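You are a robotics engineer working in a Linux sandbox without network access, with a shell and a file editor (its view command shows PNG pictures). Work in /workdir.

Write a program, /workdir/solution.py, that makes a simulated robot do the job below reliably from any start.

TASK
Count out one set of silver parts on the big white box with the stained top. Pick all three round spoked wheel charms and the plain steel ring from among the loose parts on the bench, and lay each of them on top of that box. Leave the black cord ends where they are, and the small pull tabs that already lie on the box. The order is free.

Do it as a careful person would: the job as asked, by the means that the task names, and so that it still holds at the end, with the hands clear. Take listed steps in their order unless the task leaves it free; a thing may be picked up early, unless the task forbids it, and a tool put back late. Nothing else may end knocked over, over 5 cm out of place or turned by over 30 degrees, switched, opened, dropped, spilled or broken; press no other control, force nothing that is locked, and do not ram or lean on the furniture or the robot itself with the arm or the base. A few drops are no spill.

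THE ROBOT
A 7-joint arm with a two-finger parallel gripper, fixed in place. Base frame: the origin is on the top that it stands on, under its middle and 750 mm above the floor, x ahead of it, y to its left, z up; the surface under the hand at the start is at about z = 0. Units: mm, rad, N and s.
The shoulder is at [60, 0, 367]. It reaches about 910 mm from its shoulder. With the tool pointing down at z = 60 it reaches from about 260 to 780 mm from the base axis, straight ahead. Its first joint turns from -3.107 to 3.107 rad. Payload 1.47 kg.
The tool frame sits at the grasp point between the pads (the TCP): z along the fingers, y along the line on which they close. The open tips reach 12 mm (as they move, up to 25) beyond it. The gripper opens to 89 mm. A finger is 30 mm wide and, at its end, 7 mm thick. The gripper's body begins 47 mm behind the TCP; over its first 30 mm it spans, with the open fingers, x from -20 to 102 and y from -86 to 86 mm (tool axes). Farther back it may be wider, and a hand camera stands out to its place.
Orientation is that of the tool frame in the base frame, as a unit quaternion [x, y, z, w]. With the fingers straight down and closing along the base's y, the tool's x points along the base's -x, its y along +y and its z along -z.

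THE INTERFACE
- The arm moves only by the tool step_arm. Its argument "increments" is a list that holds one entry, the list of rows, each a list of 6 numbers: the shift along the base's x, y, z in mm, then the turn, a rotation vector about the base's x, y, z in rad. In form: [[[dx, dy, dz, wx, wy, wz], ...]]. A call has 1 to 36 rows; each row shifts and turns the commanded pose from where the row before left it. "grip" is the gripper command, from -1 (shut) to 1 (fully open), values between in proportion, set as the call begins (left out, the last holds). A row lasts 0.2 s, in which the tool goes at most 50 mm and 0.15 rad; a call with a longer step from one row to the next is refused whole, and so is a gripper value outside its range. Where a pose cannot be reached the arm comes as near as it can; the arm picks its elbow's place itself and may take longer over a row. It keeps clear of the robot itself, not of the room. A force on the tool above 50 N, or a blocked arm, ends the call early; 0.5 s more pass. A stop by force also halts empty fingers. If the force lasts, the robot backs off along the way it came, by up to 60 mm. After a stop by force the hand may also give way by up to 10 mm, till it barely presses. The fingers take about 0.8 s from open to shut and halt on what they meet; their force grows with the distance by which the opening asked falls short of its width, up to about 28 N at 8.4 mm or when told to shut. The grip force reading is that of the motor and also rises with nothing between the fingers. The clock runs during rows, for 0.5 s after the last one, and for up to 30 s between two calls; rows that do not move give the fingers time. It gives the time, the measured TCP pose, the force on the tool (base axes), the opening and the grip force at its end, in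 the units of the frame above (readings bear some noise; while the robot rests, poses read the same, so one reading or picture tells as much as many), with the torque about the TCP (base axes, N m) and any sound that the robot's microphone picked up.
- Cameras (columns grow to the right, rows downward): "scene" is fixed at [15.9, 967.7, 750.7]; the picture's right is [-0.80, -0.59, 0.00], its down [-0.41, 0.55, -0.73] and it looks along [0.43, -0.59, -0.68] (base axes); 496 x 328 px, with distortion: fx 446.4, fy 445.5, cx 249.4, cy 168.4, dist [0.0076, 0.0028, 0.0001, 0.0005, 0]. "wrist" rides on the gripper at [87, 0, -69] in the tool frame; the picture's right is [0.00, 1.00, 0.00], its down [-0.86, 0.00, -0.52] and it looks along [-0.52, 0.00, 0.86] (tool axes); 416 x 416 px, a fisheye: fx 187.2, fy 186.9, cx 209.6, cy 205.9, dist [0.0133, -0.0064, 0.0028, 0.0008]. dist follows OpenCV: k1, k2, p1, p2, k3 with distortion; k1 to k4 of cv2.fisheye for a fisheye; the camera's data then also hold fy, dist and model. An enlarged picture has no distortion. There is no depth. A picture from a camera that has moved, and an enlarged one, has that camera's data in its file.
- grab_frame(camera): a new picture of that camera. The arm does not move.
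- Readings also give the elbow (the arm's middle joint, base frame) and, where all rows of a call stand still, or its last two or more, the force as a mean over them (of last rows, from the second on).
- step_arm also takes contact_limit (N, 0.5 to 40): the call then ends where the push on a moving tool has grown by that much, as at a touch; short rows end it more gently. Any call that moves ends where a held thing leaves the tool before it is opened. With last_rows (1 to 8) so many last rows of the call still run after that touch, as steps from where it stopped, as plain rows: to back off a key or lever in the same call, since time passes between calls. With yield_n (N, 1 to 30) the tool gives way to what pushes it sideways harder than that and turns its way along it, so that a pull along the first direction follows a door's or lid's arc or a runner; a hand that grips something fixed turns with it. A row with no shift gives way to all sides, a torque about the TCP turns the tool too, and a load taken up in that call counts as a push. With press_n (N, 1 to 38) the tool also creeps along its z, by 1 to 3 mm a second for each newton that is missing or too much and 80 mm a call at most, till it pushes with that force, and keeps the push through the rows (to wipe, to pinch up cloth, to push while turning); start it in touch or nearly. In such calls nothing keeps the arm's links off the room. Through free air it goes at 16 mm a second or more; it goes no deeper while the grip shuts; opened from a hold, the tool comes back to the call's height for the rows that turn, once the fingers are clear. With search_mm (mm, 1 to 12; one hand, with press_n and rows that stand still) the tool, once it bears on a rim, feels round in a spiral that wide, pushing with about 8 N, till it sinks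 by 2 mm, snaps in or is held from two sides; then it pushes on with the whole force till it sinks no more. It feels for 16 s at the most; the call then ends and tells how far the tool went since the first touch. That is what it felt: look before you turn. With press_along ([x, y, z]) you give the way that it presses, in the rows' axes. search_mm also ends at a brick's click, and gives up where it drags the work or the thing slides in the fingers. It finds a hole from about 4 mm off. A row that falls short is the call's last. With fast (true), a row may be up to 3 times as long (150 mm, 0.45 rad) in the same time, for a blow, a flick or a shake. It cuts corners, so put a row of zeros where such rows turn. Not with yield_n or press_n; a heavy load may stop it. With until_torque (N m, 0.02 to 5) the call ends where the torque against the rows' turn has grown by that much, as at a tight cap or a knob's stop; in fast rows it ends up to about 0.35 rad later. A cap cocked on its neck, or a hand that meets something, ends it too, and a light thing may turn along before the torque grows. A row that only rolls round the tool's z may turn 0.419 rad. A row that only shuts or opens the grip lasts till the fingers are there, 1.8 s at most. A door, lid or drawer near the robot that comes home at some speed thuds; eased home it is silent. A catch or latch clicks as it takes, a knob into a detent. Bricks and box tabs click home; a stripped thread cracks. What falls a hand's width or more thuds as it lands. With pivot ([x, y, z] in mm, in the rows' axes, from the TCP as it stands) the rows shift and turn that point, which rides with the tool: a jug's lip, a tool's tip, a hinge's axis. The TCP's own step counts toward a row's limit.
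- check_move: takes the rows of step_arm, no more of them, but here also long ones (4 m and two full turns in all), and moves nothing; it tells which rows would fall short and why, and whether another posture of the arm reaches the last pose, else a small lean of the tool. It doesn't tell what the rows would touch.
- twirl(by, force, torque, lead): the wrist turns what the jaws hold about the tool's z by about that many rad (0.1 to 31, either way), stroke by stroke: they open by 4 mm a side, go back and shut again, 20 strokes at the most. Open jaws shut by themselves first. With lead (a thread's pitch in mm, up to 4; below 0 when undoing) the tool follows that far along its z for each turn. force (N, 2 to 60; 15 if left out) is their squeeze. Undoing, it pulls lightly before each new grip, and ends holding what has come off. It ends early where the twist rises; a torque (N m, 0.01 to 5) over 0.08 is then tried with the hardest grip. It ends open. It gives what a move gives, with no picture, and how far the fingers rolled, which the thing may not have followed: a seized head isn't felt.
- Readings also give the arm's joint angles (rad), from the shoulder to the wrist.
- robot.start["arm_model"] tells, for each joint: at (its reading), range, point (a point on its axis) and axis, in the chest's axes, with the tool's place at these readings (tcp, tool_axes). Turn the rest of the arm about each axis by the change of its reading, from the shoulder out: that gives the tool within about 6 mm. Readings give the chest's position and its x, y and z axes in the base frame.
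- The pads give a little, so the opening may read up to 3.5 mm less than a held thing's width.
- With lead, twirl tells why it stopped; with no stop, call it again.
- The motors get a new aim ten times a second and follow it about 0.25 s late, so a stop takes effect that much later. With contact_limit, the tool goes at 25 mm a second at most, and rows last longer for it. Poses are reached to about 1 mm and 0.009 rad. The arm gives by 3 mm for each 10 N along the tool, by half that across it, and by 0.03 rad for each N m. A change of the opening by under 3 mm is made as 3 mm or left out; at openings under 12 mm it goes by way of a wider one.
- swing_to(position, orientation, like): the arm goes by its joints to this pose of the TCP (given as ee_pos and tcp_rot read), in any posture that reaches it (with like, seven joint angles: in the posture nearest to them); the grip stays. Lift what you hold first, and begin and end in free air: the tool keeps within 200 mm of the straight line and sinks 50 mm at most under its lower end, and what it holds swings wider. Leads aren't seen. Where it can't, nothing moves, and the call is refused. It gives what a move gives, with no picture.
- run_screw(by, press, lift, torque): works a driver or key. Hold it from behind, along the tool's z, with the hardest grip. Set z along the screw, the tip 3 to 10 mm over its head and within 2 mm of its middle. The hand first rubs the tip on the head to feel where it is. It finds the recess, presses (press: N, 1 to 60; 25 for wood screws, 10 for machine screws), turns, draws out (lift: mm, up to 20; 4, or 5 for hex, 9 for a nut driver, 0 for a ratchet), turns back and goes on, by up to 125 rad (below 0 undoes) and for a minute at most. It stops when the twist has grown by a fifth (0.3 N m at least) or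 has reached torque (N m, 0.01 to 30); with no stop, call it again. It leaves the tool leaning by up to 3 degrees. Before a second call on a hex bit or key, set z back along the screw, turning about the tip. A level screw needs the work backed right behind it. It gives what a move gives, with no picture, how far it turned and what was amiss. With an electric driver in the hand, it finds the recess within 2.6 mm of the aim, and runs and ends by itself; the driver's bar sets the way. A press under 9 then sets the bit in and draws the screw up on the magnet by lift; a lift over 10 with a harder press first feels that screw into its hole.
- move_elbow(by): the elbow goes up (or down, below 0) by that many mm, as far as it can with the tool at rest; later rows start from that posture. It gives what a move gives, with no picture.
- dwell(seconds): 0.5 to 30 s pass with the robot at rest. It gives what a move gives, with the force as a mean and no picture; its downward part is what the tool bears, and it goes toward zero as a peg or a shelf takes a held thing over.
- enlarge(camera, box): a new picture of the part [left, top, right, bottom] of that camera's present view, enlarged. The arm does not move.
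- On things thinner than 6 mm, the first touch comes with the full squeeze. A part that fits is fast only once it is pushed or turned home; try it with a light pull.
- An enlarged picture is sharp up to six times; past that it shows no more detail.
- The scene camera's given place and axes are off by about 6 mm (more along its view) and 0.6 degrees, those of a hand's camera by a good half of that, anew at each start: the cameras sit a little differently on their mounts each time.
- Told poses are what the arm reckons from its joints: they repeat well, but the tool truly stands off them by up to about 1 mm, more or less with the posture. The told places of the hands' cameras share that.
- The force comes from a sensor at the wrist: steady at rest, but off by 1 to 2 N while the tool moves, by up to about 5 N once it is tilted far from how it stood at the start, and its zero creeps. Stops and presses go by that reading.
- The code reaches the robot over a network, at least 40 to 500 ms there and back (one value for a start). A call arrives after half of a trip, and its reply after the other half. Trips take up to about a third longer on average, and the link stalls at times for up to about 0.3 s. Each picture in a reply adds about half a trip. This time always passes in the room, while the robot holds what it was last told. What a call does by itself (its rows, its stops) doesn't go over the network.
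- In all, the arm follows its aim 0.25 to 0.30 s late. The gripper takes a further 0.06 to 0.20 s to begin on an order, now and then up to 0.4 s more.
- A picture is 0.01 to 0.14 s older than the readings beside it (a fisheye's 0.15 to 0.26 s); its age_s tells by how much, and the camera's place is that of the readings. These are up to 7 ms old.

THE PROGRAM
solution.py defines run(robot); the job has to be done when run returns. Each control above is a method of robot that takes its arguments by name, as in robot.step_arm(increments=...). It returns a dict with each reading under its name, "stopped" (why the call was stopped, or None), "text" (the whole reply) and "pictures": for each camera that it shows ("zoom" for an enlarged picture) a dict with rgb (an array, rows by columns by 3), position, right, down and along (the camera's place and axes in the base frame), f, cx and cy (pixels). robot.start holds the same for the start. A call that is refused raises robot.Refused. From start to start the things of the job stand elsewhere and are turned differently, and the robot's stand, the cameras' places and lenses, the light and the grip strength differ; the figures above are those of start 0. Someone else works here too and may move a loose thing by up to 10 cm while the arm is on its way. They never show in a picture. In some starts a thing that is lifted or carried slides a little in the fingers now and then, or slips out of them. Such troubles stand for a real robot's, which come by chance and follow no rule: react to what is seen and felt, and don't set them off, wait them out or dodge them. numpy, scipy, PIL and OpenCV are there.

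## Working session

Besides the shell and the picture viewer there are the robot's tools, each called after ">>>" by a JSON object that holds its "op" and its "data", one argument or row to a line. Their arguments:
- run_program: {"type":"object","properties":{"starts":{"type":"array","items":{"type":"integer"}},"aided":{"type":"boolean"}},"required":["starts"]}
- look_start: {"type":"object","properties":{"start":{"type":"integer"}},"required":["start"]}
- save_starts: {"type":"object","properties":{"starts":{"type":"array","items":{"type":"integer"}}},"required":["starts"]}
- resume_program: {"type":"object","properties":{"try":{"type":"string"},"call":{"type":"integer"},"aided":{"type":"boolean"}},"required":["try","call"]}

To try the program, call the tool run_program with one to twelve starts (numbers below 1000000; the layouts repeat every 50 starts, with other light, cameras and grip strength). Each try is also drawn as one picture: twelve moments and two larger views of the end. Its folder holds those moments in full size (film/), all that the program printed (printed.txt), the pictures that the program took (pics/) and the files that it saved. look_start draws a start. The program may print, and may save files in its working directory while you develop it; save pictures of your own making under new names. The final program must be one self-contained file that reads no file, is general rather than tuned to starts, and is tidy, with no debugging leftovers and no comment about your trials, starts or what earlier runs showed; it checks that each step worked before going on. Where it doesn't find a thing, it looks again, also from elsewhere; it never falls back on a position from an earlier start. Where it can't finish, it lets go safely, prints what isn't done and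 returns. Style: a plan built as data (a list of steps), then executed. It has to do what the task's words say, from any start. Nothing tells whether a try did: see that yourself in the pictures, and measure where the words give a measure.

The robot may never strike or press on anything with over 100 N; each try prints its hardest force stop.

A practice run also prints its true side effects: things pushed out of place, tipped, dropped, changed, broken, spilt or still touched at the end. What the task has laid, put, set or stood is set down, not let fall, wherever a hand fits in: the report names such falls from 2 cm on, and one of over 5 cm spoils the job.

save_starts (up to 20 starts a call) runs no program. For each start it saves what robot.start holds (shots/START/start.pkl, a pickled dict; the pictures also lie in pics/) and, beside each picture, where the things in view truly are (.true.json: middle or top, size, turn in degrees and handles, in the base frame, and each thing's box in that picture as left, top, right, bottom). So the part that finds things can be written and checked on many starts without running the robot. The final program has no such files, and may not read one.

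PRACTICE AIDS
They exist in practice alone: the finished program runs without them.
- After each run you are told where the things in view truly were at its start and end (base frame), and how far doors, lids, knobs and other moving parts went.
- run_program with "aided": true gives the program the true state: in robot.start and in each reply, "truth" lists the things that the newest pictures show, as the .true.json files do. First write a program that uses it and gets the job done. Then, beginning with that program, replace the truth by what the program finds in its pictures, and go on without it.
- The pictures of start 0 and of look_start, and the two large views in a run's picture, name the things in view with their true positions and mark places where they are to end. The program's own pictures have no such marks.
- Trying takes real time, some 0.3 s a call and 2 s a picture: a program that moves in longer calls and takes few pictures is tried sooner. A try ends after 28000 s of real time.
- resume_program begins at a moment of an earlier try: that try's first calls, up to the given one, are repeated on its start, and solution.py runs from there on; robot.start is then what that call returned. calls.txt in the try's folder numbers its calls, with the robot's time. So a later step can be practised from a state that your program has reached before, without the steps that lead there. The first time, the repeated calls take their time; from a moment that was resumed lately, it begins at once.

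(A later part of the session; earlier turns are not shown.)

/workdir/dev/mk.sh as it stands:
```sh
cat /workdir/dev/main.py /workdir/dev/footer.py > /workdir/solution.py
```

>>> {"op": "run_program", "data": {
  "starts": [305,1055,1405,1034,1023,1000]
}}

```text
start 305: the program ran to its end; ended at 36 s after 18 calls; force stops 0; side effects: none; picture: runs/052_start305/film.png
truly, at the start (base frame, mm): wheel charm middle [360.0, 439.0, 2.0], turned 39.0 degrees; white counting box top top [723.0, 340.0, 90.0], turned -138.0 degrees; wheel charm middle [559.0, 504.0, 2.0], turned 96.0 degrees; wheel charm middle [230.0, 347.0, 2.0], turned -7.0 degrees; steel ring middle [313.0, 404.0, 2.0], turned 169.0 degrees; zip pull tab middle [389.0, 128.0, 14.0], turned -36.0 degrees; zip pull tab middle [414.0, 118.0, 16.0], turned -160.0 degrees; zip pull tab middle [426.0, 118.0, 15.0], turned 119.0 degrees; cord end middle [384.0, 111.0, 9.0], turned -33.0 degrees; cord end middle [395.0, 142.0, 9.0], turned -1.0 degrees; cord end middle [393.0, 154.0, 9.0], turned -9.0 degrees; cord end middle [402.0, 100.0, 9.0], turned -25.0 degrees; zip pull tab middle [423.0, 166.0, 15.0], turned 178.0 degrees; cord end middle [410.0, 129.0, 9.0], turned -80.0 degrees; cord end middle [385.0, 166.0, 9.0], turned 7.0 degrees; cord end middle [420.0, 133.0, 9.0], turned -82.0 degrees
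truly, at the end (base frame, mm): wheel charm middle [360.0, 439.0, 2.0], turned 39.0 degrees; white counting box top top [723.0, 340.0, 90.0], turned -138.0 degrees; wheel charm middle [559.0, 504.0, 2.0], turned 96.0 degrees; wheel charm middle [230.0, 347.0, 2.0], turned -7.0 degrees; steel ring middle [313.0, 404.0, 2.0], turned 169.0 degrees; zip pull tab middle [617.0, 276.0, 91.0], turned -65.0 degrees; zip pull tab middle [677.0, 253.0, 91.0], turned 16.0 degrees; zip pull tab middle [698.0, 268.0, 91.0], turned 150.0 degrees; white counting box middle [723.0, 340.0, 45.0], turned -138.0 degrees; zip pull tab middle [543.0, 232.0, 16.0], turned 85.0 degrees; zip pull tab middle [570.0, 200.0, 15.0], turned -42.0 degrees; zip pull tab middle [523.0, 238.0, 14.0], turned -169.0 degrees; zip pull tab middle [505.0, 260.0, 14.0], turned 97.0 degrees; open parts carton middle [526.0, 135.0, 72.0], turned -135.0 degrees; zip pull tab middle [594.0, 169.0, 14.0], turned -122.0 degrees; zip pull tab middle [488.0, 222.0, 16.0], turned 125.0 degrees
box [725.21, 342.73, 0.74] 34.3

start 1055: the program ran to its end; ended at 44 s after 20 calls; force stops 0; side effects: none; picture: runs/052_start1055/film.png
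truly, at the start (base frame, mm): wheel charm middle [360.0, 439.0, 2.0], turned 39.0 degrees; white counting box top top [723.0, 340.0, 90.0], turned -138.0 degrees; wheel charm middle [230.0, 347.0, 2.0], turned -7.0 degrees; steel ring middle [313.0, 404.0, 2.0], turned 169.0 degrees; open parts carton middle [526.0, 135.0, 72.0], turned -135.0 degrees; zip pull tab middle [543.0, 37.0, 18.0], turned -86.0 degrees; zip pull tab middle [533.0, 25.0, 18.0], turned 75.0 degrees; zip pull tab middle [507.0, 52.0, 14.0], turned 52.0 degrees; zip pull tab middle [494.0, 71.0, 14.0], turned 139.0 degrees; zip pull tab middle [520.0, 82.0, 14.0], turned -180.0 degrees; zip pull tab middle [484.0, 49.0, 14.0], turned -150.0 degrees; zip pull tab middle [525.0, 23.0, 14.0], turned -104.0 degrees; zip pull tab middle [502.0, 93.0, 15.0], turned -24.0 degrees; zip pull tab middle [504.0, 104.0, 15.0], turned -12.0 degrees; zip pull tab middle [465.0, 63.0, 14.0], turned -175.0 degrees; cord end middle [518.0, 64.0, 9.0], turned -74.0 degrees
truly, at the end (base frame, mm): wheel charm middle [360.0, 439.0, 2.0], turned 39.0 degrees; white counting box top top [723.0, 340.0, 90.0], turned -138.0 degrees; wheel charm middle [559.0, 504.0, 2.0], turned 96.0 degrees; wheel charm middle [230.0, 347.0, 2.0], turned -7.0 degrees; steel ring middle [313.0, 404.0, 2.0], turned 169.0 degrees; zip pull tab middle [617.0, 276.0, 91.0], turned -65.0 degrees; zip pull tab middle [677.0, 253.0, 91.0], turned 16.0 degrees; zip pull tab middle [698.0, 268.0, 91.0], turned 150.0 degrees; zip pull tab middle [543.0, 232.0, 16.0], turned 85.0 degrees; white counting box middle [723.0, 340.0, 45.0], turned -138.0 degrees; zip pull tab middle [570.0, 200.0, 15.0], turned -42.0 degrees; zip pull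 tab middle [523.0, 238.0, 14.0], turned -169.0 degrees; open parts carton middle [526.0, 135.0, 72.0], turned -135.0 degrees; zip pull tab middle [505.0, 260.0, 14.0], turned 97.0 degrees; zip pull tab middle [594.0, 169.0, 14.0], turned -122.0 degrees; zip pull tab middle [488.0, 222.0, 16.0], turned 125.0 degrees
box [724.13, 341.99, 0.73] 39.7

start 1405: the program ran to its end; ended at 36 s after 18 calls; force stops 0; side effects: none; picture: runs/052_start1405/film.png
truly, at the start (base frame, mm): wheel charm middle [360.0, 439.0, 2.0], turned 39.0 degrees; wheel charm middle [559.0, 504.0, 2.0], turned 96.0 degrees; wheel charm middle [230.0, 347.0, 2.0], turned -7.0 degrees; steel ring middle [313.0, 404.0, 2.0], turned 169.0 degrees; cord end middle [262.0, 446.0, 5.0], turned -95.0 degrees; cord end middle [384.0, 179.0, 9.0], turned -16.0 degrees; cord end middle [431.0, 460.0, 5.0], turned -135.0 degrees; cord end middle [397.0, 186.0, 9.0], turned -34.0 degrees; cord end middle [385.0, 166.0, 9.0], turned 7.0 degrees; cord end middle [393.0, 154.0, 9.0], turned -9.0 degrees; cord end middle [395.0, 142.0, 9.0], turned -1.0 degrees; zip pull tab middle [389.0, 128.0, 14.0], turned -36.0 degrees
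truly, at the end (base frame, mm): wheel charm middle [360.0, 439.0, 2.0], turned 39.0 degrees; white counting box top top [723.0, 340.0, 90.0], turned -138.0 degrees; wheel charm middle [559.0, 504.0, 2.0], turned 96.0 degrees; wheel charm middle [230.0, 347.0, 2.0], turned -7.0 degrees; steel ring middle [313.0, 404.0, 2.0], turned 169.0 degrees; zip pull tab middle [617.0, 276.0, 91.0], turned -65.0 degrees; zip pull tab middle [677.0, 253.0, 91.0], turned 16.0 degrees; zip pull tab middle [698.0, 268.0, 91.0], turned 150.0 degrees; zip pull tab middle [543.0, 232.0, 16.0], turned 85.0 degrees; white counting box middle [723.0, 340.0, 45.0], turned -138.0 degrees; zip pull tab middle [551.0, 219.0, 16.0], turned -157.0 degrees; zip pull tab middle [570.0, 200.0, 15.0], turned -42.0 degrees; zip pull tab middle [523.0, 238.0, 14.0], turned -169.0 degrees; open parts carton middle [526.0, 135.0, 72.0], turned -135.0 degrees; zip pull tab middle [505.0, 260.0, 14.0], turned 97.0 degrees; zip pull tab middle [594.0, 169.0, 14.0], turned -122.0 degrees
box [724.07, 341.41, 0.74] 33.6

start 1034: the program ran to its end; ended at 37 s after 22 calls; force stops 0; side effects: none; picture: runs/052_start1034/film.png
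truly, at the start (base frame, mm): wheel charm middle [344.0, 152.0, 2.0], turned 119.0 degrees; white counting box top top [751.0, -171.0, 90.0], turned 177.0 degrees; wheel charm middle [762.0, 113.0, 2.0], turned 47.0 degrees; wheel charm middle [371.0, 83.0, 2.0], turned -18.0 degrees; steel ring middle [500.0, 167.0, 2.0], turned 78.0 degrees; open parts carton middle [467.0, -177.0, 72.0], turned 180.0 degrees; zip pull tab middle [395.0, -260.0, 18.0], turned 30.0 degrees; zip pull tab middle [385.0, -292.0, 16.0], turned 124.0 degrees; zip pull tab middle [410.0, -258.0, 18.0], turned -131.0 degrees; zip pull tab middle [395.0, -222.0, 14.0], turned 7.0 degrees; zip pull tab middle [376.0, -208.0, 14.0], turned 165.0 degrees; zip pull tab middle [426.0, -281.0, 16.0], turned -2.0 degrees; zip pull tab middle [429.0, -303.0, 15.0], turned -64.0 degrees; zip pull tab middle [399.0, -199.0, 14.0], turned 94.0 degrees; zip pull tab middle [373.0, -184.0, 14.0], turned 140.0 degrees; red carrier bag middle [437.0, -494.0, 103.0]
truly, at the end (base frame, mm): wheel charm middle [344.0, 152.0, 2.0], turned 119.0 degrees; white counting box top top [751.0, -171.0, 90.0], turned 177.0 degrees; wheel charm middle [762.0, 113.0, 2.0], turned 47.0 degrees; wheel charm middle [371.0, 83.0, 2.0], turned -18.0 degrees; steel ring middle [500.0, 167.0, 2.0], turned 78.0 degrees; zip pull tab middle [632.0, -142.0, 91.0], turned -110.0 degrees; zip pull tab middle [657.0, -201.0, 91.0], turned -29.0 degrees; zip pull tab middle [683.0, -204.0, 91.0], turned 105.0 degrees; white counting box middle [751.0, -171.0, 45.0], turned 177.0 degrees; zip pull tab middle [548.0, -120.0, 16.0], turned 40.0 degrees; zip pull tab middle [541.0, -73.0, 14.0], turned 52.0 degrees; cord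 end middle [563.0, -90.0, 9.0], turned -45.0 degrees; cord end middle [567.0, -64.0, 9.0], turned -83.0 degrees; zip pull tab middle [544.0, -135.0, 16.0], turned 158.0 degrees; zip pull tab middle [538.0, -102.0, 14.0], turned 146.0 degrees; cord end middle [555.0, -111.0, 9.0], turned -14.0 degrees
box [750.1, -172.64, 3.09] 35.2

start 1023: the program ran to its end; ended at 29 s after 17 calls; force stops 0; side effects: none; picture: runs/052_start1023/film.png
truly, at the start (base frame, mm): wheel charm middle [430.0, 7.0, 2.0], turned -110.0 degrees; white counting box top top [935.0, -14.0, 90.0], turned -138.0 degrees; wheel charm middle [736.0, 203.0, 2.0], turned 164.0 degrees; wheel charm middle [388.0, -33.0, 2.0], turned 31.0 degrees; steel ring middle [600.0, 119.0, 2.0], turned -18.0 degrees; cord end middle [474.0, 92.0, 5.0], turned -95.0 degrees; cord end middle [643.0, 106.0, 5.0], turned -135.0 degrees
truly, at the end (base frame, mm): wheel charm middle [430.0, 7.0, 2.0], turned -110.0 degrees; white counting box top top [935.0, -14.0, 90.0], turned -138.0 degrees; wheel charm middle [736.0, 203.0, 2.0], turned 164.0 degrees; wheel charm middle [388.0, -33.0, 2.0], turned 31.0 degrees; steel ring middle [600.0, 119.0, 2.0], turned -18.0 degrees; zip pull tab middle [829.0, -77.0, 91.0], turned -65.0 degrees; zip pull tab middle [889.0, -101.0, 91.0], turned 16.0 degrees; zip pull tab middle [910.0, -85.0, 91.0], turned 150.0 degrees; white counting box middle [935.0, -14.0, 45.0], turned -138.0 degrees; zip pull tab middle [717.0, -94.0, 14.0], turned 97.0 degrees; zip pull tab middle [700.0, -132.0, 16.0], turned 125.0 degrees; zip pull tab middle [731.0, -164.0, 13.0], turned 129.0 degrees; zip pull tab middle [663.0, -123.0, 11.0],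 turned 153.0 degrees; teardrop zip puller middle [767.0, -177.0, 11.0], turned -20.0 degrees; open parts carton middle [738.0, -219.0, 72.0], turned -135.0 degrees; zip pull tab middle [711.0, -171.0, 14.0], turned -93.0 degrees
box [931.59, -13.22, 0.73] 27.6

start 1000: the program ran to its end; ended at 40 s after 18 calls; force stops 0; side effects: none; picture: runs/052_start1000/film.png
truly, at the start (base frame, mm): wheel charm middle [360.0, 240.0, 2.0], turned -52.0 degrees; white counting box top top [671.0, 651.0, 90.0], turned -93.0 degrees; wheel charm middle [305.0, 581.0, 2.0], turned 147.0 degrees; wheel charm middle [416.0, 304.0, 2.0], turned -37.0 degrees; steel ring middle [348.0, 578.0, 2.0], turned 59.0 degrees; cord end middle [270.0, 400.0, 5.0], turned -50.0 degrees; cord end middle [380.0, 530.0, 5.0], turned -90.0 degrees
truly, at the end (base frame, mm): wheel charm middle [360.0, 240.0, 2.0], turned -52.0 degrees; white counting box top top [671.0, 651.0, 90.0], turned -93.0 degrees; wheel charm middle [305.0, 581.0, 2.0], turned 147.0 degrees; wheel charm middle [416.0, 304.0, 2.0], turned -37.0 degrees; steel ring middle [348.0, 578.0, 2.0], turned 59.0 degrees; zip pull tab middle [641.0, 532.0, 91.0], turned -20.0 degrees; zip pull tab middle [700.0, 557.0, 91.0], turned 61.0 degrees; zip pull tab middle [704.0, 583.0, 91.0], turned -165.0 degrees; white counting box middle [671.0, 651.0, 45.0], turned -93.0 degrees; cord end middle [545.0, 476.0, 9.0], turned -19.0 degrees; cord end middle [564.0, 467.0, 9.0], turned 7.0 degrees; cord end middle [544.0, 460.0, 9.0], turned 0.0 degrees; cord end middle [589.0, 463.0, 9.0], turned 45.0 degrees; cord end middle [609.0, 473.0, 9.0], turned -19.0 degrees; zip pull tab middle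 [573.0, 441.0, 14.0], turned 142.0 degrees; zip pull tab middle [620.0, 448.0, 16.0], turned 130.0 degrees
truly, parts that move: left lid clip turns from 0 (shut) to 100 (open) degrees: -0 at the start, -0 to -0 on the way, -0 at the end
box [669.08, 659.99, 1.52] 37.4
```

```bash
cd /workdir; sh dev/mk.sh; cp dev/main.py dev/main_v10.py
```

```text
(no output)
```

>>> {"op": "run_program", "data": {
  "starts": [305,1055,1405,313,314,315,317,318,319,320,321,322]
}}

```text
start 305: the program ran to its end; ended at 322 s after 173 calls; force stops 0; side effects: none; picture: runs/053_start305/film.png
truly, at the start (base frame, mm): wheel charm middle [360.0, 439.0, 2.0], turned 39.0 degrees; white counting box top top [723.0, 340.0, 90.0], turned -138.0 degrees; wheel charm middle [559.0, 504.0, 2.0], turned 96.0 degrees; wheel charm middle [230.0, 347.0, 2.0], turned -7.0 degrees; steel ring middle [313.0, 404.0, 2.0], turned 169.0 degrees; zip pull tab middle [389.0, 128.0, 14.0], turned -36.0 degrees; zip pull tab middle [414.0, 118.0, 16.0], turned -160.0 degrees; zip pull tab middle [426.0, 118.0, 15.0], turned 119.0 degrees; cord end middle [384.0, 111.0, 9.0], turned -33.0 degrees; cord end middle [395.0, 142.0, 9.0], turned -1.0 degrees; cord end middle [393.0, 154.0, 9.0], turned -9.0 degrees; cord end middle [402.0, 100.0, 9.0], turned -25.0 degrees; zip pull tab middle [423.0, 166.0, 15.0], turned 178.0 degrees; cord end middle [410.0, 129.0, 9.0], turned -80.0 degrees; cord end middle [385.0, 166.0, 9.0], turned 7.0 degrees; cord end middle [420.0, 133.0, 9.0], turned -82.0 degrees
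truly, at the end (base frame, mm): wheel charm middle [690.0, 324.0, 92.0], turned 38.0 degrees; white counting box top top [723.0, 340.0, 90.0], turned -138.0 degrees; wheel charm middle [654.0, 385.0, 92.0], turned 96.0 degrees; wheel charm middle [626.0, 350.0, 92.0], turned -39.0 degrees; steel ring middle [590.0, 342.0, 92.0], turned -133.0 degrees; open parts carton middle [526.0, 135.0, 72.0], turned -135.0 degrees; long zip puller middle [425.0, 199.0, 17.0], turned -43.0 degrees; zip pull tab middle [423.0, 166.0, 15.0], turned 178.0 degrees; zip pull tab middle [441.0, 168.0, 16.0], turned -35.0 degrees; zip pull tab middle [414.0, 199.0, 14.0], turned 19.0 degrees; zip pull tab middle [414.0, 118.0, 16.0], turned -160.0 degrees; zip pull tab middle [389.0, 128.0, 14.0], turned -36.0 degrees; long zip puller middle [461.0, 173.0, 18.0], turned -20.0 degrees; zip pull tab middle [441.0, 155.0, 13.0], turned -17.0 degrees; zip pull tab middle [452.0, 206.0, 16.0], turned -70.0 degrees; cord end middle [397.0, 186.0, 9.0], turned -34.0 degrees
[58] lay steel ring 1 of 1 on the box: stopped in row 13: the held thing left the tool; the commanded pose is now the measured one
[173] steel ring: 1 of 1 on the box
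[173] wheel charm: 3 of 3 on the box
calls 173 clock 321.9 slides 2

start 1055: the program ran to its end; ended at 595 s after 264 calls; force stops 0; side effects: none; picture: runs/053_start1055/film.png
truly, at the start (base frame, mm): wheel charm middle [360.0, 439.0, 2.0], turned 39.0 degrees; white counting box top top [723.0, 340.0, 90.0], turned -138.0 degrees; wheel charm middle [230.0, 347.0, 2.0], turned -7.0 degrees; steel ring middle [313.0, 404.0, 2.0], turned 169.0 degrees; open parts carton middle [526.0, 135.0, 72.0], turned -135.0 degrees; zip pull tab middle [543.0, 37.0, 18.0], turned -86.0 degrees; zip pull tab middle [533.0, 25.0, 18.0], turned 75.0 degrees; zip pull tab middle [507.0, 52.0, 14.0], turned 52.0 degrees; zip pull tab middle [494.0, 71.0, 14.0], turned 139.0 degrees; zip pull tab middle [520.0, 82.0, 14.0], turned -180.0 degrees; zip pull tab middle [484.0, 49.0, 14.0], turned -150.0 degrees; zip pull tab middle [525.0, 23.0, 14.0], turned -104.0 degrees; zip pull tab middle [502.0, 93.0, 15.0], turned -24.0 degrees; zip pull tab middle [504.0, 104.0, 15.0], turned -12.0 degrees; zip pull tab middle [465.0, 63.0, 14.0], turned -175.0 degrees; cord end middle [518.0, 64.0, 9.0], turned -74.0 degrees
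truly, at the end (base frame, mm): wheel charm middle [615.0, 347.0, 92.0], turned 37.0 degrees; white counting box top top [723.0, 340.0, 90.0], turned -138.0 degrees; wheel charm middle [656.0, 385.0, 92.0], turned 107.0 degrees; wheel charm middle [696.0, 320.0, 92.0], turned -25.0 degrees; steel ring middle [586.0, 328.0, 92.0], turned -92.0 degrees; open parts carton middle [526.0, 135.0, 72.0], turned -135.0 degrees; zip pull tab middle [414.0, 118.0, 16.0], turned -160.0 degrees; zip pull tab middle [423.0, 166.0, 15.0], turned 178.0 degrees; zip pull tab middle [441.0, 168.0, 16.0], turned -35.0 degrees; zip pull tab middle [426.0, 118.0, 15.0], turned 119.0 degrees; zip pull tab middle [389.0, 128.0, 14.0], turned -36.0 degrees; long zip puller middle [425.0, 199.0, 17.0], turned -43.0 degrees; long zip puller middle [461.0, 173.0, 18.0], turned -20.0 degrees; zip pull tab middle [441.0, 155.0, 13.0], turned -17.0 degrees; teardrop zip puller middle [442.0, 144.0, 12.0], turned 35.0 degrees; zip pull tab middle [414.0, 199.0, 14.0], turned 19.0 degrees
[80] lay steel ring 1 of 1 on the box: stopped in row 5: the held thing left the tool; the commanded pose is now the measured one
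[107] lay steel ring 1 of 1 on the box: stopped in row 4: the held thing left the tool; the commanded pose is now the measured one
[225] lay wheel charm 3 of 3 on the box: stopped in row 6: the held thing left the tool; the commanded pose is now the measured one
[264] steel ring: 1 of 1 on the box
[264] wheel charm: 3 of 3 on the box
calls 264 clock 594.9 slides 1

start 1405: the program ran to its end; ended at 297 s after 161 calls; force stops 0; side effects: none; picture: runs/053_start1405/film.png
truly, at the start (base frame, mm): wheel charm middle [360.0, 439.0, 2.0], turned 39.0 degrees; wheel charm middle [559.0, 504.0, 2.0], turned 96.0 degrees; wheel charm middle [230.0, 347.0, 2.0], turned -7.0 degrees; steel ring middle [313.0, 404.0, 2.0], turned 169.0 degrees; cord end middle [262.0, 446.0, 5.0], turned -95.0 degrees; cord end middle [384.0, 179.0, 9.0], turned -16.0 degrees; cord end middle [431.0, 460.0, 5.0], turned -135.0 degrees; cord end middle [397.0, 186.0, 9.0], turned -34.0 degrees; cord end middle [385.0, 166.0, 9.0], turned 7.0 degrees; cord end middle [393.0, 154.0, 9.0], turned -9.0 degrees; cord end middle [395.0, 142.0, 9.0], turned -1.0 degrees; zip pull tab middle [389.0, 128.0, 14.0], turned -36.0 degrees
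truly, at the end (base frame, mm): wheel charm middle [614.0, 349.0, 92.0], turned 32.0 degrees; white counting box top top [723.0, 340.0, 90.0], turned -138.0 degrees; wheel charm middle [653.0, 386.0, 92.0], turned 97.0 degrees; wheel charm middle [684.0, 339.0, 92.0], turned -7.0 degrees; steel ring middle [582.0, 330.0, 92.0], turned 169.0 degrees; open parts carton middle [526.0, 135.0, 72.0], turned -135.0 degrees; zip pull tab middle [414.0, 118.0, 16.0], turned -160.0 degrees; zip pull tab middle [423.0, 166.0, 15.0], turned 178.0 degrees; zip pull tab middle [441.0, 168.0, 16.0], turned -35.0 degrees; zip pull tab middle [426.0, 118.0, 15.0], turned 119.0 degrees; zip pull tab middle [389.0, 128.0, 14.0], turned -36.0 degrees; long zip puller middle [425.0, 199.0, 17.0], turned -43.0 degrees; long zip puller middle [461.0, 173.0, 18.0], turned -20.0 degrees; zip pull tab middle [441.0, 155.0, 13.0], turned -17.0 degrees; teardrop zip puller middle [442.0, 144.0, 12.0], turned 35.0 degrees; zip pull tab middle [414.0, 199.0, 14.0], turned 19.0 degrees
[161] steel ring: 1 of 1 on the box
[161] wheel charm: 3 of 3 on the box
calls 161 clock 297.4 slides 0

start 313: the program ran to its end; ended at 362 s after 176 calls; force stops 0; side effects: none; picture: runs/053_start313/film.png
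truly, at the start (base frame, mm): wheel charm middle [372.0, 443.0, 2.0], turned -37.0 degrees; white counting box top top [723.0, 340.0, 90.0], turned -138.0 degrees; wheel charm middle [377.0, 387.0, 2.0], turned 3.0 degrees; wheel charm middle [438.0, 516.0, 2.0], turned 117.0 degrees; steel ring middle [312.0, 240.0, 2.0], turned -136.0 degrees; cord end middle [430.0, 235.0, 9.0], turned 39.0 degrees; long zip puller middle [425.0, 199.0, 17.0], turned -43.0 degrees; cord end middle [434.0, 221.0, 9.0], turned 27.0 degrees; zip pull tab middle [451.0, 230.0, 11.0], turned 153.0 degrees; zip pull tab middle [452.0, 206.0, 16.0], turned -70.0 degrees; cord end middle [397.0, 186.0, 9.0], turned -34.0 degrees; cord end middle [384.0, 179.0, 9.0], turned -16.0 degrees; teardrop zip puller middle [463.0, 207.0, 14.0], turned 167.0 degrees; zip pull tab middle [423.0, 166.0, 15.0], turned 178.0 degrees; cord end middle [385.0, 166.0, 9.0], turned 7.0 degrees; cord end middle [415.0, 175.0, 9.0], turned -134.0 degrees
truly, at the end (base frame, mm): wheel charm middle [665.0, 328.0, 92.0], turned -44.0 degrees; white counting box top top [723.0, 340.0, 90.0], turned -138.0 degrees; wheel charm middle [620.0, 353.0, 92.0], turned -39.0 degrees; wheel charm middle [656.0, 385.0, 92.0], turned 105.0 degrees; steel ring middle [588.0, 333.0, 92.0], turned -137.0 degrees; open parts carton middle [526.0, 135.0, 72.0], turned -135.0 degrees; long zip puller middle [425.0, 199.0, 17.0], turned -43.0 degrees; zip pull tab middle [423.0, 166.0, 15.0], turned 178.0 degrees; zip pull tab middle [441.0, 168.0, 16.0], turned -35.0 degrees; zip pull tab middle [414.0, 199.0, 14.0], turned 19.0 degrees; zip pull tab middle [414.0, 118.0, 16.0], turned -160.0 degrees; zip pull tab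 middle [389.0, 128.0, 14.0], turned -36.0 degrees; long zip puller middle [461.0, 173.0, 18.0], turned -20.0 degrees; zip pull tab middle [441.0, 155.0, 13.0], turned -17.0 degrees; zip pull tab middle [452.0, 206.0, 16.0], turned -70.0 degrees; cord end middle [397.0, 186.0, 9.0], turned -34.0 degrees
[70] lay steel ring 1 of 1 on the box: stopped in row 20: the held thing left the tool; the commanded pose is now the measured one
[118] lay wheel charm 2 of 3 on the box: stopped in row 11: the held thing left the tool; the commanded pose is now the measured one
[141] lay wheel charm 2 of 3 on the box: stopped in row 11: the held thing left the tool; the commanded pose is now the measured one
[176] steel ring: 1 of 1 on the box
[176] wheel charm: 3 of 3 on the box
calls 176 clock 361.9 slides 1

start 314: the program ran to its end; ended at 293 s after 164 calls; force stops 0; side effects: none; picture: runs/053_start314/film.png
truly, at the start (base frame, mm): wheel charm middle [372.0, 498.0, 2.0], turned 39.0 degrees; white counting box top top [723.0, 340.0, 90.0], turned -138.0 degrees; wheel charm middle [517.0, 537.0, 2.0], turned 167.0 degrees; wheel charm middle [462.0, 406.0, 2.0], turned 155.0 degrees; steel ring middle [381.0, 411.0, 2.0], turned 96.0 degrees; open parts carton middle [526.0, 134.0, 72.0], turned -135.0 degrees; zip pull tab middle [543.0, 37.0, 18.0], turned -86.0 degrees; zip pull tab middle [533.0, 25.0, 18.0], turned 75.0 degrees; zip pull tab middle [507.0, 52.0, 14.0], turned 52.0 degrees; teardrop zip puller middle [545.0, 29.0, 14.0], turned -30.0 degrees; zip pull tab middle [525.0, 23.0, 14.0], turned -104.0 degrees; zip pull tab middle [520.0, 82.0, 14.0], turned -180.0 degrees; zip pull tab middle [571.0, 32.0, 16.0], turned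 43.0 degrees; zip pull tab middle [494.0, 71.0, 14.0], turned 139.0 degrees; zip pull tab middle [484.0, 49.0, 14.0], turned -150.0 degrees; zip pull tab middle [502.0, 93.0, 15.0], turned -24.0 degrees
truly, at the end (base frame, mm): wheel charm middle [688.0, 334.0, 92.0], turned 38.0 degrees; white counting box top top [723.0, 340.0, 90.0], turned -138.0 degrees; wheel charm middle [654.0, 386.0, 92.0], turned 167.0 degrees; wheel charm middle [612.0, 348.0, 92.0], turned 109.0 degrees; steel ring middle [583.0, 329.0, 92.0], turned 136.0 degrees; open parts carton middle [526.0, 134.0, 72.0], turned -135.0 degrees; zip pull tab middle [414.0, 118.0, 16.0], turned -160.0 degrees; zip pull tab middle [423.0, 166.0, 15.0], turned 178.0 degrees; zip pull tab middle [441.0, 168.0, 16.0], turned -35.0 degrees; zip pull tab middle [426.0, 118.0, 15.0], turned 119.0 degrees; zip pull tab middle [389.0, 128.0, 14.0], turned -36.0 degrees; long zip puller middle [425.0, 199.0, 17.0], turned -43.0 degrees; long zip puller middle [461.0, 173.0, 18.0], turned -20.0 degrees; zip pull tab middle [442.0, 155.0, 13.0], turned -17.0 degrees; teardrop zip puller middle [442.0, 144.0, 12.0], turned 35.0 degrees; zip pull tab middle [414.0, 199.0, 14.0], turned 19.0 degrees
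[164] steel ring: 1 of 1 on the box
[164] wheel charm: 3 of 3 on the box
calls 164 clock 293.2 slides 1

start 315: the program ran to its end; ended at 499 s after 261 calls; force stops 0; side effects: none; picture: runs/053_start315/film.png
truly, at the start (base frame, mm): wheel charm middle [240.0, 300.0, 2.0], turned 134.0 degrees; white counting box top top [723.0, 340.0, 90.0], turned -138.0 degrees; wheel charm middle [351.0, 367.0, 2.0], turned -88.0 degrees; wheel charm middle [287.0, 327.0, 2.0], turned -176.0 degrees; steel ring middle [554.0, 535.0, 2.0], turned -29.0 degrees; zip pull tab middle [549.0, -4.0, 16.0], turned 169.0 degrees; teardrop zip puller middle [545.0, 29.0, 14.0], turned -30.0 degrees; zip pull tab middle [543.0, 37.0, 18.0], turned -86.0 degrees; cord end middle [588.0, -4.0, 9.0], turned -26.0 degrees; zip pull tab middle [588.0, 19.0, 15.0], turned -19.0 degrees; zip pull tab middle [571.0, 32.0, 16.0], turned 43.0 degrees; red carrier bag middle [729.0, -110.0, 103.0]; cord end middle [583.0, 13.0, 9.0], turned -95.0 degrees; cord end middle [609.0, -5.0, 9.0], turned -120.0 degrees; cord end middle [603.0, 7.0, 9.0], turned -97.0 degrees; zip pull tab middle [595.0, 24.0, 12.0], turned -101.0 degrees
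truly, at the end (base frame, mm): wheel charm middle [689.0, 315.0, 92.0], turned 135.0 degrees; white counting box top top [723.0, 340.0, 90.0], turned -138.0 degrees; wheel charm middle [587.0, 325.0, 92.0], turned -47.0 degrees; wheel charm middle [669.0, 370.0, 92.0], turned 170.0 degrees; steel ring middle [633.0, 371.0, 92.0], turned -22.0 degrees; open parts carton middle [526.0, 134.0, 72.0], turned -135.0 degrees; zip pull tab middle [414.0, 118.0, 16.0], turned -160.0 degrees; zip pull tab middle [423.0, 166.0, 15.0], turned 178.0 degrees; zip pull tab middle [441.0, 168.0, 16.0], turned -35.0 degrees; zip pull tab middle [426.0, 118.0, 15.0], turned 119.0 degrees; zip pull tab middle [389.0, 128.0, 14.0], turned -36.0 degrees; long zip puller middle [425.0, 199.0, 17.0], turned -43.0 degrees; long zip puller middle [461.0, 173.0, 18.0], turned -20.0 degrees; zip pull tab middle [442.0, 155.0, 13.0], turned -17.0 degrees; teardrop zip puller middle [442.0, 144.0, 12.0], turned 35.0 degrees; zip pull tab middle [414.0, 199.0, 14.0], turned 19.0 degrees
[188] lay wheel charm 3 of 3 on the box: stopped in row 15: the held thing left the tool; the commanded pose is now the measured one
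[190] lay wheel charm 3 of 3 on the box: stopped in row 1: the held thing left the tool; the commanded pose is now the measured one
[261] steel ring: 1 of 1 on the box
[261] wheel charm: 3 of 3 on the box
calls 261 clock 499.2 slides 2

start 317: the program ran to its end; ended at 492 s after 246 calls; force stops 0; side effects: none; picture: runs/053_start317/film.png
truly, at the start (base frame, mm): wheel charm middle [414.0, 314.0, 2.0], turned 117.0 degrees; white counting box top top [671.0, 651.0, 90.0], turned -93.0 degrees; wheel charm middle [398.0, 425.0, 2.0], turned -166.0 degrees; wheel charm middle [319.0, 336.0, 2.0], turned 24.0 degrees; steel ring middle [353.0, 233.0, 2.0], turned 14.0 degrees; small glue bottle middle [590.0, 113.0, 9.0], turned -109.0 degrees; zip pull tab middle [585.0, 266.0, 14.0], turned 9.0 degrees; zip pull tab middle [609.0, 276.0, 16.0], turned -115.0 degrees; blue tissue pack middle [714.0, 120.0, 23.0]; zip pull tab middle [643.0, 283.0, 15.0], turned 39.0 degrees; long zip puller middle [560.0, 341.0, 17.0], turned 2.0 degrees; zip pull tab middle [593.0, 331.0, 16.0], turned 10.0 degrees; teardrop zip puller middle [611.0, 314.0, 12.0], turned 80.0 degrees; zip pull tab middle [630.0, 312.0, 10.0], turned -1.0 degrees; zip pull tab middle [684.0, 273.0, 14.0], turned -130.0 degrees; long zip puller middle [604.0, 348.0, 18.0], turned 25.0 degrees
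truly, at the end (base frame, mm): wheel charm middle [641.0, 630.0, 92.0], turned -25.0 degrees; white counting box top top [671.0, 651.0, 90.0], turned -93.0 degrees; wheel charm middle [590.0, 637.0, 92.0], turned -166.0 degrees; wheel charm middle [587.0, 592.0, 92.0], turned 22.0 degrees; steel ring middle [581.0, 556.0, 92.0], turned 142.0 degrees; cord end middle [270.0, 400.0, 5.0], turned -50.0 degrees; cord end middle [380.0, 530.0, 5.0], turned -90.0 degrees; long zip puller middle [560.0, 341.0, 17.0], turned 2.0 degrees; zip pull tab middle [556.0, 382.0, 11.0], turned -162.0 degrees; zip pull tab middle [574.0, 365.0, 16.0], turned -25.0 degrees; zip pull tab middle [582.0, 317.0, 15.0], turned -137.0 degrees; zip pull tab middle [585.0, 266.0, 14.0], turned 9.0 degrees; teardrop zip puller middle [581.0, 374.0, 14.0], turned -148.0 degrees; cord end middle [567.0, 400.0, 9.0], turned 15.0 degrees; zip pull tab middle [593.0, 331.0, 16.0], turned 10.0 degrees; cord end middle [589.0, 315.0, 9.0], turned -49.0 degrees
[73] lay steel ring 1 of 1 on the box: stopped in row 17: the held thing left the tool; the commanded pose is now the measured one
[166] lay wheel charm 2 of 3 on the box: stopped in row 23: the held thing left the tool; the commanded pose is now the measured one
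[246] steel ring: 1 of 1 on the box
[246] wheel charm: 3 of 3 on the box
calls 246 clock 491.5 slides 2

start 318: the program ran to its end; ended at 304 s after 152 calls; force stops 0; side effects: none; picture: runs/053_start318/film.png
truly, at the start (base frame, mm): wheel charm middle [362.0, 225.0, 2.0], turned 5.0 degrees; white counting box top top [671.0, 651.0, 90.0], turned -93.0 degrees; wheel charm middle [392.0, 465.0, 2.0], turned -41.0 degrees; wheel charm middle [348.0, 316.0, 2.0], turned -100.0 degrees; steel ring middle [383.0, 291.0, 2.0], turned 13.0 degrees; cord end middle [270.0, 400.0, 5.0], turned -50.0 degrees; cord end middle [380.0, 530.0, 5.0], turned -90.0 degrees
truly, at the end (base frame, mm): wheel charm middle [642.0, 600.0, 92.0], turned 10.0 degrees; white counting box top top [671.0, 651.0, 90.0], turned -93.0 degrees; wheel charm middle [615.0, 563.0, 92.0], turned -38.0 degrees; wheel charm middle [587.0, 638.0, 92.0], turned -95.0 degrees; steel ring middle [582.0, 585.0, 92.0], turned 87.0 degrees; cord end middle [270.0, 400.0, 5.0], turned -50.0 degrees; long zip puller middle [560.0, 341.0, 17.0], turned 2.0 degrees; cord end middle [569.0, 287.0, 9.0], turned 36.0 degrees; cord end middle [575.0, 261.0, 9.0], turned -50.0 degrees; cord end middle [570.0, 317.0, 9.0], turned -89.0 degrees; cord end middle [574.0, 303.0, 9.0], turned 24.0 degrees; zip pull tab middle [585.0, 266.0, 14.0], turned 9.0 degrees; cord end middle [579.0, 279.0, 9.0], turned 44.0 degrees; zip pull tab middle [582.0, 317.0, 15.0], turned -137.0 degrees; zip pull tab middle [556.0, 382.0, 11.0], turned -162.0 degrees; cord end middle [566.0, 354.0, 9.0], turned -4.0 degrees
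[152] steel ring: 1 of 1 on the box
[152] wheel charm: 3 of 3 on the box
calls 152 clock 303.9 slides 0

start 319: the program ran to its end; ended at 393 s after 202 calls; force stops 0; side effects: none; picture: runs/053_start319/film.png
truly, at the start (base frame, mm): wheel charm middle [374.0, 225.0, 2.0], turned 8.0 degrees; white counting box top top [671.0, 651.0, 90.0], turned -93.0 degrees; wheel charm middle [300.0, 556.0, 2.0], turned 24.0 degrees; wheel charm middle [414.0, 229.0, 2.0], turned 178.0 degrees; steel ring middle [442.0, 386.0, 2.0], turned -144.0 degrees; cord end middle [270.0, 400.0, 5.0], turned -50.0 degrees; cord end middle [380.0, 530.0, 5.0], turned -90.0 degrees
truly, at the end (base frame, mm): wheel charm middle [628.0, 575.0, 92.0], turned 40.0 degrees; white counting box top top [671.0, 651.0, 90.0], turned -93.0 degrees; wheel charm middle [587.0, 606.0, 92.0], turned 21.0 degrees; wheel charm middle [597.0, 648.0, 92.0], turned 158.0 degrees; steel ring middle [582.0, 570.0, 92.0], turned -139.0 degrees; cord end middle [270.0, 400.0, 5.0], turned -50.0 degrees; long zip puller middle [560.0, 341.0, 17.0], turned 2.0 degrees; cord end middle [569.0, 287.0, 9.0], turned 36.0 degrees; cord end middle [575.0, 261.0, 9.0], turned -50.0 degrees; cord end middle [570.0, 317.0, 9.0], turned -89.0 degrees; cord end middle [574.0, 303.0, 9.0], turned 24.0 degrees; zip pull tab middle [585.0, 266.0, 14.0], turned 9.0 degrees; cord end middle [579.0, 279.0, 9.0], turned 44.0 degrees; zip pull tab middle [582.0, 317.0, 15.0], turned -137.0 degrees; zip pull tab middle [556.0, 382.0, 11.0], turned -162.0 degrees; cord end middle [566.0, 354.0, 9.0], turned -4.0 degrees
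[202] steel ring: 1 of 1 on the box
[202] wheel charm: 3 of 3 on the box
calls 202 clock 392.8 slides 3

start 320: the program ran to its end; ended at 289 s after 158 calls; force stops 0; side effects: none; picture: runs/053_start320/film.png
truly, at the start (base frame, mm): wheel charm middle [369.0, 455.0, 2.0], turned 155.0 degrees; white counting box top top [723.0, 340.0, 90.0], turned -138.0 degrees; wheel charm middle [409.0, 331.0, 2.0], turned 42.0 degrees; wheel charm middle [420.0, 522.0, 2.0], turned -2.0 degrees; steel ring middle [474.0, 421.0, 2.0], turned -173.0 degrees; zip pull tab middle [617.0, 276.0, 91.0], turned -65.0 degrees; open parts carton middle [526.0, 135.0, 72.0], turned -135.0 degrees; zip pull tab middle [488.0, 222.0, 16.0], turned 125.0 degrees; teardrop zip puller middle [490.0, 216.0, 14.0], turned 151.0 degrees; long zip puller middle [461.0, 173.0, 18.0], turned -20.0 degrees; zip pull tab middle [452.0, 206.0, 16.0], turned -70.0 degrees; teardrop zip puller middle [463.0, 207.0, 14.0], turned 167.0 degrees; teardrop zip puller middle [467.0, 174.0, 16.0], turned 31.0 degrees; zip pull tab middle [499.0, 182.0, 14.0], turned -93.0 degrees; long zip puller middle [474.0, 180.0, 14.0], turned -107.0 degrees; zip pull tab middle [523.0, 238.0, 14.0], turned -169.0 degrees
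truly, at the end (base frame, mm): wheel charm middle [615.0, 350.0, 92.0], turned 156.0 degrees; white counting box top top [723.0, 340.0, 90.0], turned -138.0 degrees; wheel charm middle [693.0, 331.0, 92.0], turned -43.0 degrees; wheel charm middle [647.0, 378.0, 92.0], turned 12.0 degrees; steel ring middle [584.0, 327.0, 92.0], turned 157.0 degrees; open parts carton middle [526.0, 135.0, 72.0], turned -135.0 degrees; zip pull tab middle [414.0, 118.0, 16.0], turned -160.0 degrees; zip pull tab middle [441.0, 168.0, 16.0], turned -35.0 degrees; zip pull tab middle [423.0, 166.0, 15.0], turned 178.0 degrees; zip pull tab middle [426.0, 118.0, 15.0], turned 119.0 degrees; zip pull tab middle [389.0, 128.0, 14.0], turned -36.0 degrees; long zip puller middle [425.0, 199.0, 17.0], turned -43.0 degrees; long zip puller middle [461.0, 173.0, 18.0], turned -20.0 degrees; zip pull tab middle [441.0, 155.0, 13.0], turned -17.0 degrees; teardrop zip puller middle [442.0, 144.0, 12.0], turned 35.0 degrees; zip pull tab middle [468.0, 145.0, 15.0], turned -78.0 degrees
[158] steel ring: 1 of 1 on the box
[158] wheel charm: 3 of 3 on the box
calls 158 clock 288.9 slides 1

start 321: the program ran to its end; ended at 282 s after 152 calls; force stops 0; side effects: none; picture: runs/053_start321/film.png
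truly, at the start (base frame, mm): wheel charm middle [336.0, 536.0, 2.0], turned 70.0 degrees; white counting box top top [671.0, 652.0, 90.0], turned -93.0 degrees; wheel charm middle [390.0, 590.0, 2.0], turned 2.0 degrees; wheel charm middle [410.0, 248.0, 2.0], turned -48.0 degrees; steel ring middle [332.0, 292.0, 2.0], turned 10.0 degrees; small glue bottle middle [590.0, 113.0, 9.0], turned -109.0 degrees; blue tissue pack middle [714.0, 120.0, 23.0]; zip pull tab middle [609.0, 276.0, 16.0], turned -115.0 degrees; cord end middle [636.0, 261.0, 9.0], turned -66.0 degrees; cord end middle [654.0, 258.0, 9.0], turned -44.0 degrees; zip pull tab middle [618.0, 285.0, 15.0], turned 164.0 degrees; cord end middle [671.0, 256.0, 9.0], turned 73.0 degrees; zip pull tab middle [643.0, 283.0, 15.0], turned 39.0 degrees; cord end middle [667.0, 274.0, 9.0], turned 61.0 degrees; zip pull tab middle [684.0, 274.0, 14.0], turned -130.0 degrees; zip pull tab middle [655.0, 291.0, 14.0], turned -5.0 degrees
truly, at the end (base frame, mm): wheel charm middle [591.0, 656.0, 92.0], turned 117.0 degrees; white counting box top top [671.0, 652.0, 90.0], turned -93.0 degrees; wheel charm middle [589.0, 615.0, 92.0], turned 4.0 degrees; wheel charm middle [629.0, 583.0, 92.0], turned -47.0 degrees; steel ring middle [583.0, 580.0, 92.0], turned 11.0 degrees; cord end middle [270.0, 400.0, 5.0], turned -50.0 degrees; long zip puller middle [560.0, 342.0, 17.0], turned 2.0 degrees; cord end middle [569.0, 287.0, 9.0], turned 36.0 degrees; cord end middle [575.0, 261.0, 9.0], turned -50.0 degrees; cord end middle [570.0, 317.0, 9.0], turned -89.0 degrees; cord end middle [574.0, 303.0, 9.0], turned 24.0 degrees; zip pull tab middle [585.0, 266.0, 14.0], turned 9.0 degrees; cord end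 middle [579.0, 280.0, 9.0], turned 44.0 degrees; zip pull tab middle [582.0, 317.0, 15.0], turned -137.0 degrees; zip pull tab middle [556.0, 382.0, 11.0], turned -162.0 degrees; cord end middle [566.0, 354.0, 9.0], turned -4.0 degrees
[152] steel ring: 1 of 1 on the box
[152] wheel charm: 3 of 3 on the box
calls 152 clock 281.9 slides 0

start 322: the program ran to its end; ended at 355 s after 170 calls; force stops 0; side effects: none; picture: runs/053_start322/film.png
truly, at the start (base frame, mm): wheel charm middle [404.0, 249.0, 2.0], turned -93.0 degrees; white counting box top top [671.0, 651.0, 90.0], turned -93.0 degrees; wheel charm middle [427.0, 303.0, 2.0], turned 10.0 degrees; wheel charm middle [373.0, 306.0, 2.0], turned -61.0 degrees; steel ring middle [353.0, 581.0, 2.0], turned 47.0 degrees; cord end middle [380.0, 530.0, 5.0], turned -90.0 degrees
truly, at the end (base frame, mm): wheel charm middle [641.0, 589.0, 92.0], turned -91.0 degrees; white counting box top top [671.0, 651.0, 90.0], turned -93.0 degrees; wheel charm middle [594.0, 655.0, 92.0], turned -81.0 degrees; wheel charm middle [592.0, 608.0, 92.0], turned 13.0 degrees; steel ring middle [584.0, 571.0, 92.0], turned 48.0 degrees; cord end middle [270.0, 400.0, 5.0], turned -50.0 degrees; long zip puller middle [560.0, 341.0, 17.0], turned 2.0 degrees; cord end middle [569.0, 287.0, 9.0], turned 36.0 degrees; cord end middle [575.0, 261.0, 9.0], turned -50.0 degrees; cord end middle [570.0, 317.0, 9.0], turned -89.0 degrees; cord end middle [574.0, 303.0, 9.0], turned 24.0 degrees; zip pull tab middle [585.0, 266.0, 14.0], turned 9.0 degrees; cord end middle [579.0, 279.0, 9.0], turned 44.0 degrees; zip pull tab middle [582.0, 317.0, 15.0], turned -137.0 degrees; zip pull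 tab middle [556.0, 382.0, 11.0], turned -162.0 degrees; cord end middle [566.0, 354.0, 9.0], turned -4.0 degrees
[170] steel ring: 1 of 1 on the box
[170] wheel charm: 3 of 3 on the box
calls 170 clock 355.2 slides 1
```

```bash
cd /workdir/runs; grep -h -A14 "^\[18[0-9] " 053_start315/log.txt | cut -c1-250 | head -60; echo; for d in 053_* 049_*; do echo $d $(grep -c "contact_limit': [48]}.*stopped" $d/log.txt) $(grep -c "GO FAILED" $d/log.txt) $(grep -c "HEARD" $d/log.txt) $(grep -c "TOPPLE\|PULL" $d/log.txt) $(grep -c "POSTURE" $d/log.txt); done
```

```text
[181 t=349.9] send 32 {'contact_limit': 4} -> [256.25 326.79  24.1    0.47  -0.01] gap 46.7 F [0.7, -0.3, -0.5] 
[183 t=351.1] near [('wh', [0.9, -0.1], 0.71, 'None')]
[184 t=352.7] send 3 {'contact_limit': 4} -> [256.22 327.33  12.1    0.47  -0.  ] gap 46.7 F [0.8, -0.2, -0.1] 
[185 t=354.7] send 7 {'contact_limit': 3} -> [256.07 326.52  -0.5    0.46   0.  ] gap 46.7 F [0.9, -0.4, 0.0] stopped in row 7: the force on the tool changed by as much a
[187 t=358.0] send 5 {'press_n': 4, 'grip': -1} -> [256.39 327.62   0.9    0.46   0.  ] gap 32.4 F [-0.1, 0.8, 4.5] 
[188 t=362.1] send 15 {} -> [689.16 314.26 103.7    0.47   0.  ] gap 0.0 F [0.3, -0.3, -0.8] stopped in row 15: the held thing left the tool; the command
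[188 t=362.1] GO FAILED to [689.65 316.07 106.     0.47   0.  ] at [689.16 314.26 103.7    0.47   0.  ] az 0.46324769014295575 wrist 628.6088351907802 J [0.36, 1.11, 0.215, 0.918, -0.215, 1.131, 0.08] elbow [323.0, 110.9, 452.2] clock: 362.1
[188 t=362.1] PRINT lay wheel charm 3 of 3 on the box: stopped in row 15: the held thing left the tool; the commanded pose is now the measured one
[190 t=364.1] send 2 {} -> [687.76 314.44 131.7    0.47  -0.  ] gap 0.0 F [0.5, -0.4, -1.8] stopped in row 1: the held thing left the tool; the commande
[190 t=364.1] GO FAILED to [688.96 314.31 180.     0.47   0.  ] at [687.76 314.44 131.7    0.47  -0.  ] az 0.4643609547755873 wrist 632.2698387150045 J [0.36, 1.07, 0.218, 0.909, -0.208, 1.183, 0.079] elbow [320.0, 109.9, 463.0] clock: 364.1
[190 t=364.1] PRINT lay wheel charm 3 of 3 on the box: stopped in row 1: the held thing left the tool; the commanded pose is now the measured one
[197 t=371.8] bench [552. 472.] 145.0 co(431,459) co(264,443)
[204 t=385.3] bench [360. 348.] 145.0 co(261,444) co(431,458)
[208 t=392.6] bench [352. 584.] 145.0 co(261,444) co(431,458)
[212 t=400.2] bench [156. 372.] 145.0 co(260,444) co(431,458)
[216 t=408.3] bench [620. 588.] 145.0 co(260,444) co(431,458)
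[223 t=420.6] bench [420. 700.] 145.0 co(260,444) co(431,458)
[227 t=428.2] bench [276. 252.] 145.0 co(260,444) co(431,458)
[231 t=436.1] bench [176. 592.] 145.0 co(260,444) co(431,458)
[235 t=444.1] bench [248. 176.] 145.0 co(260,444) co(431,458)
[239 t=452.2] bench [428. 360.] 145.0 co(431,458) co(260,444)
[246 t=465.7] bench [192. 648.] 145.0 co(431,458) co(260,444)

053_start1055 0 3 0 0 2
053_start1405 0 0 0 0 0
053_start305 0 1 0 0 0
053_start313 0 3 0 0 0
053_start314 0 0 0 0 2
053_start315 0 2 0 0 2
053_start317 0 2 0 0 0
053_start318 0 0 0 0 0
053_start319 0 0 0 0 0
053_start320 0 0 0 0 0
053_start321 0 0 0 0 2
053_start322 0 0 0 0 0
049_start300 0 0 0 0 1
049_start301 0 0 0 0 0
049_start302 0 2 1 0 0
049_start303 0 0 0 0 0
049_start304 0 0 0 0 0
049_start305 0 0 0 0 0
049_start306 0 0 0 0 0
049_start307 0 0 0 0 2
049_start308 0 2 0 0 0
049_start309 0 0 0 0 0
049_start310 0 0 0 0 0
049_start312 0 0 0 0 0
```

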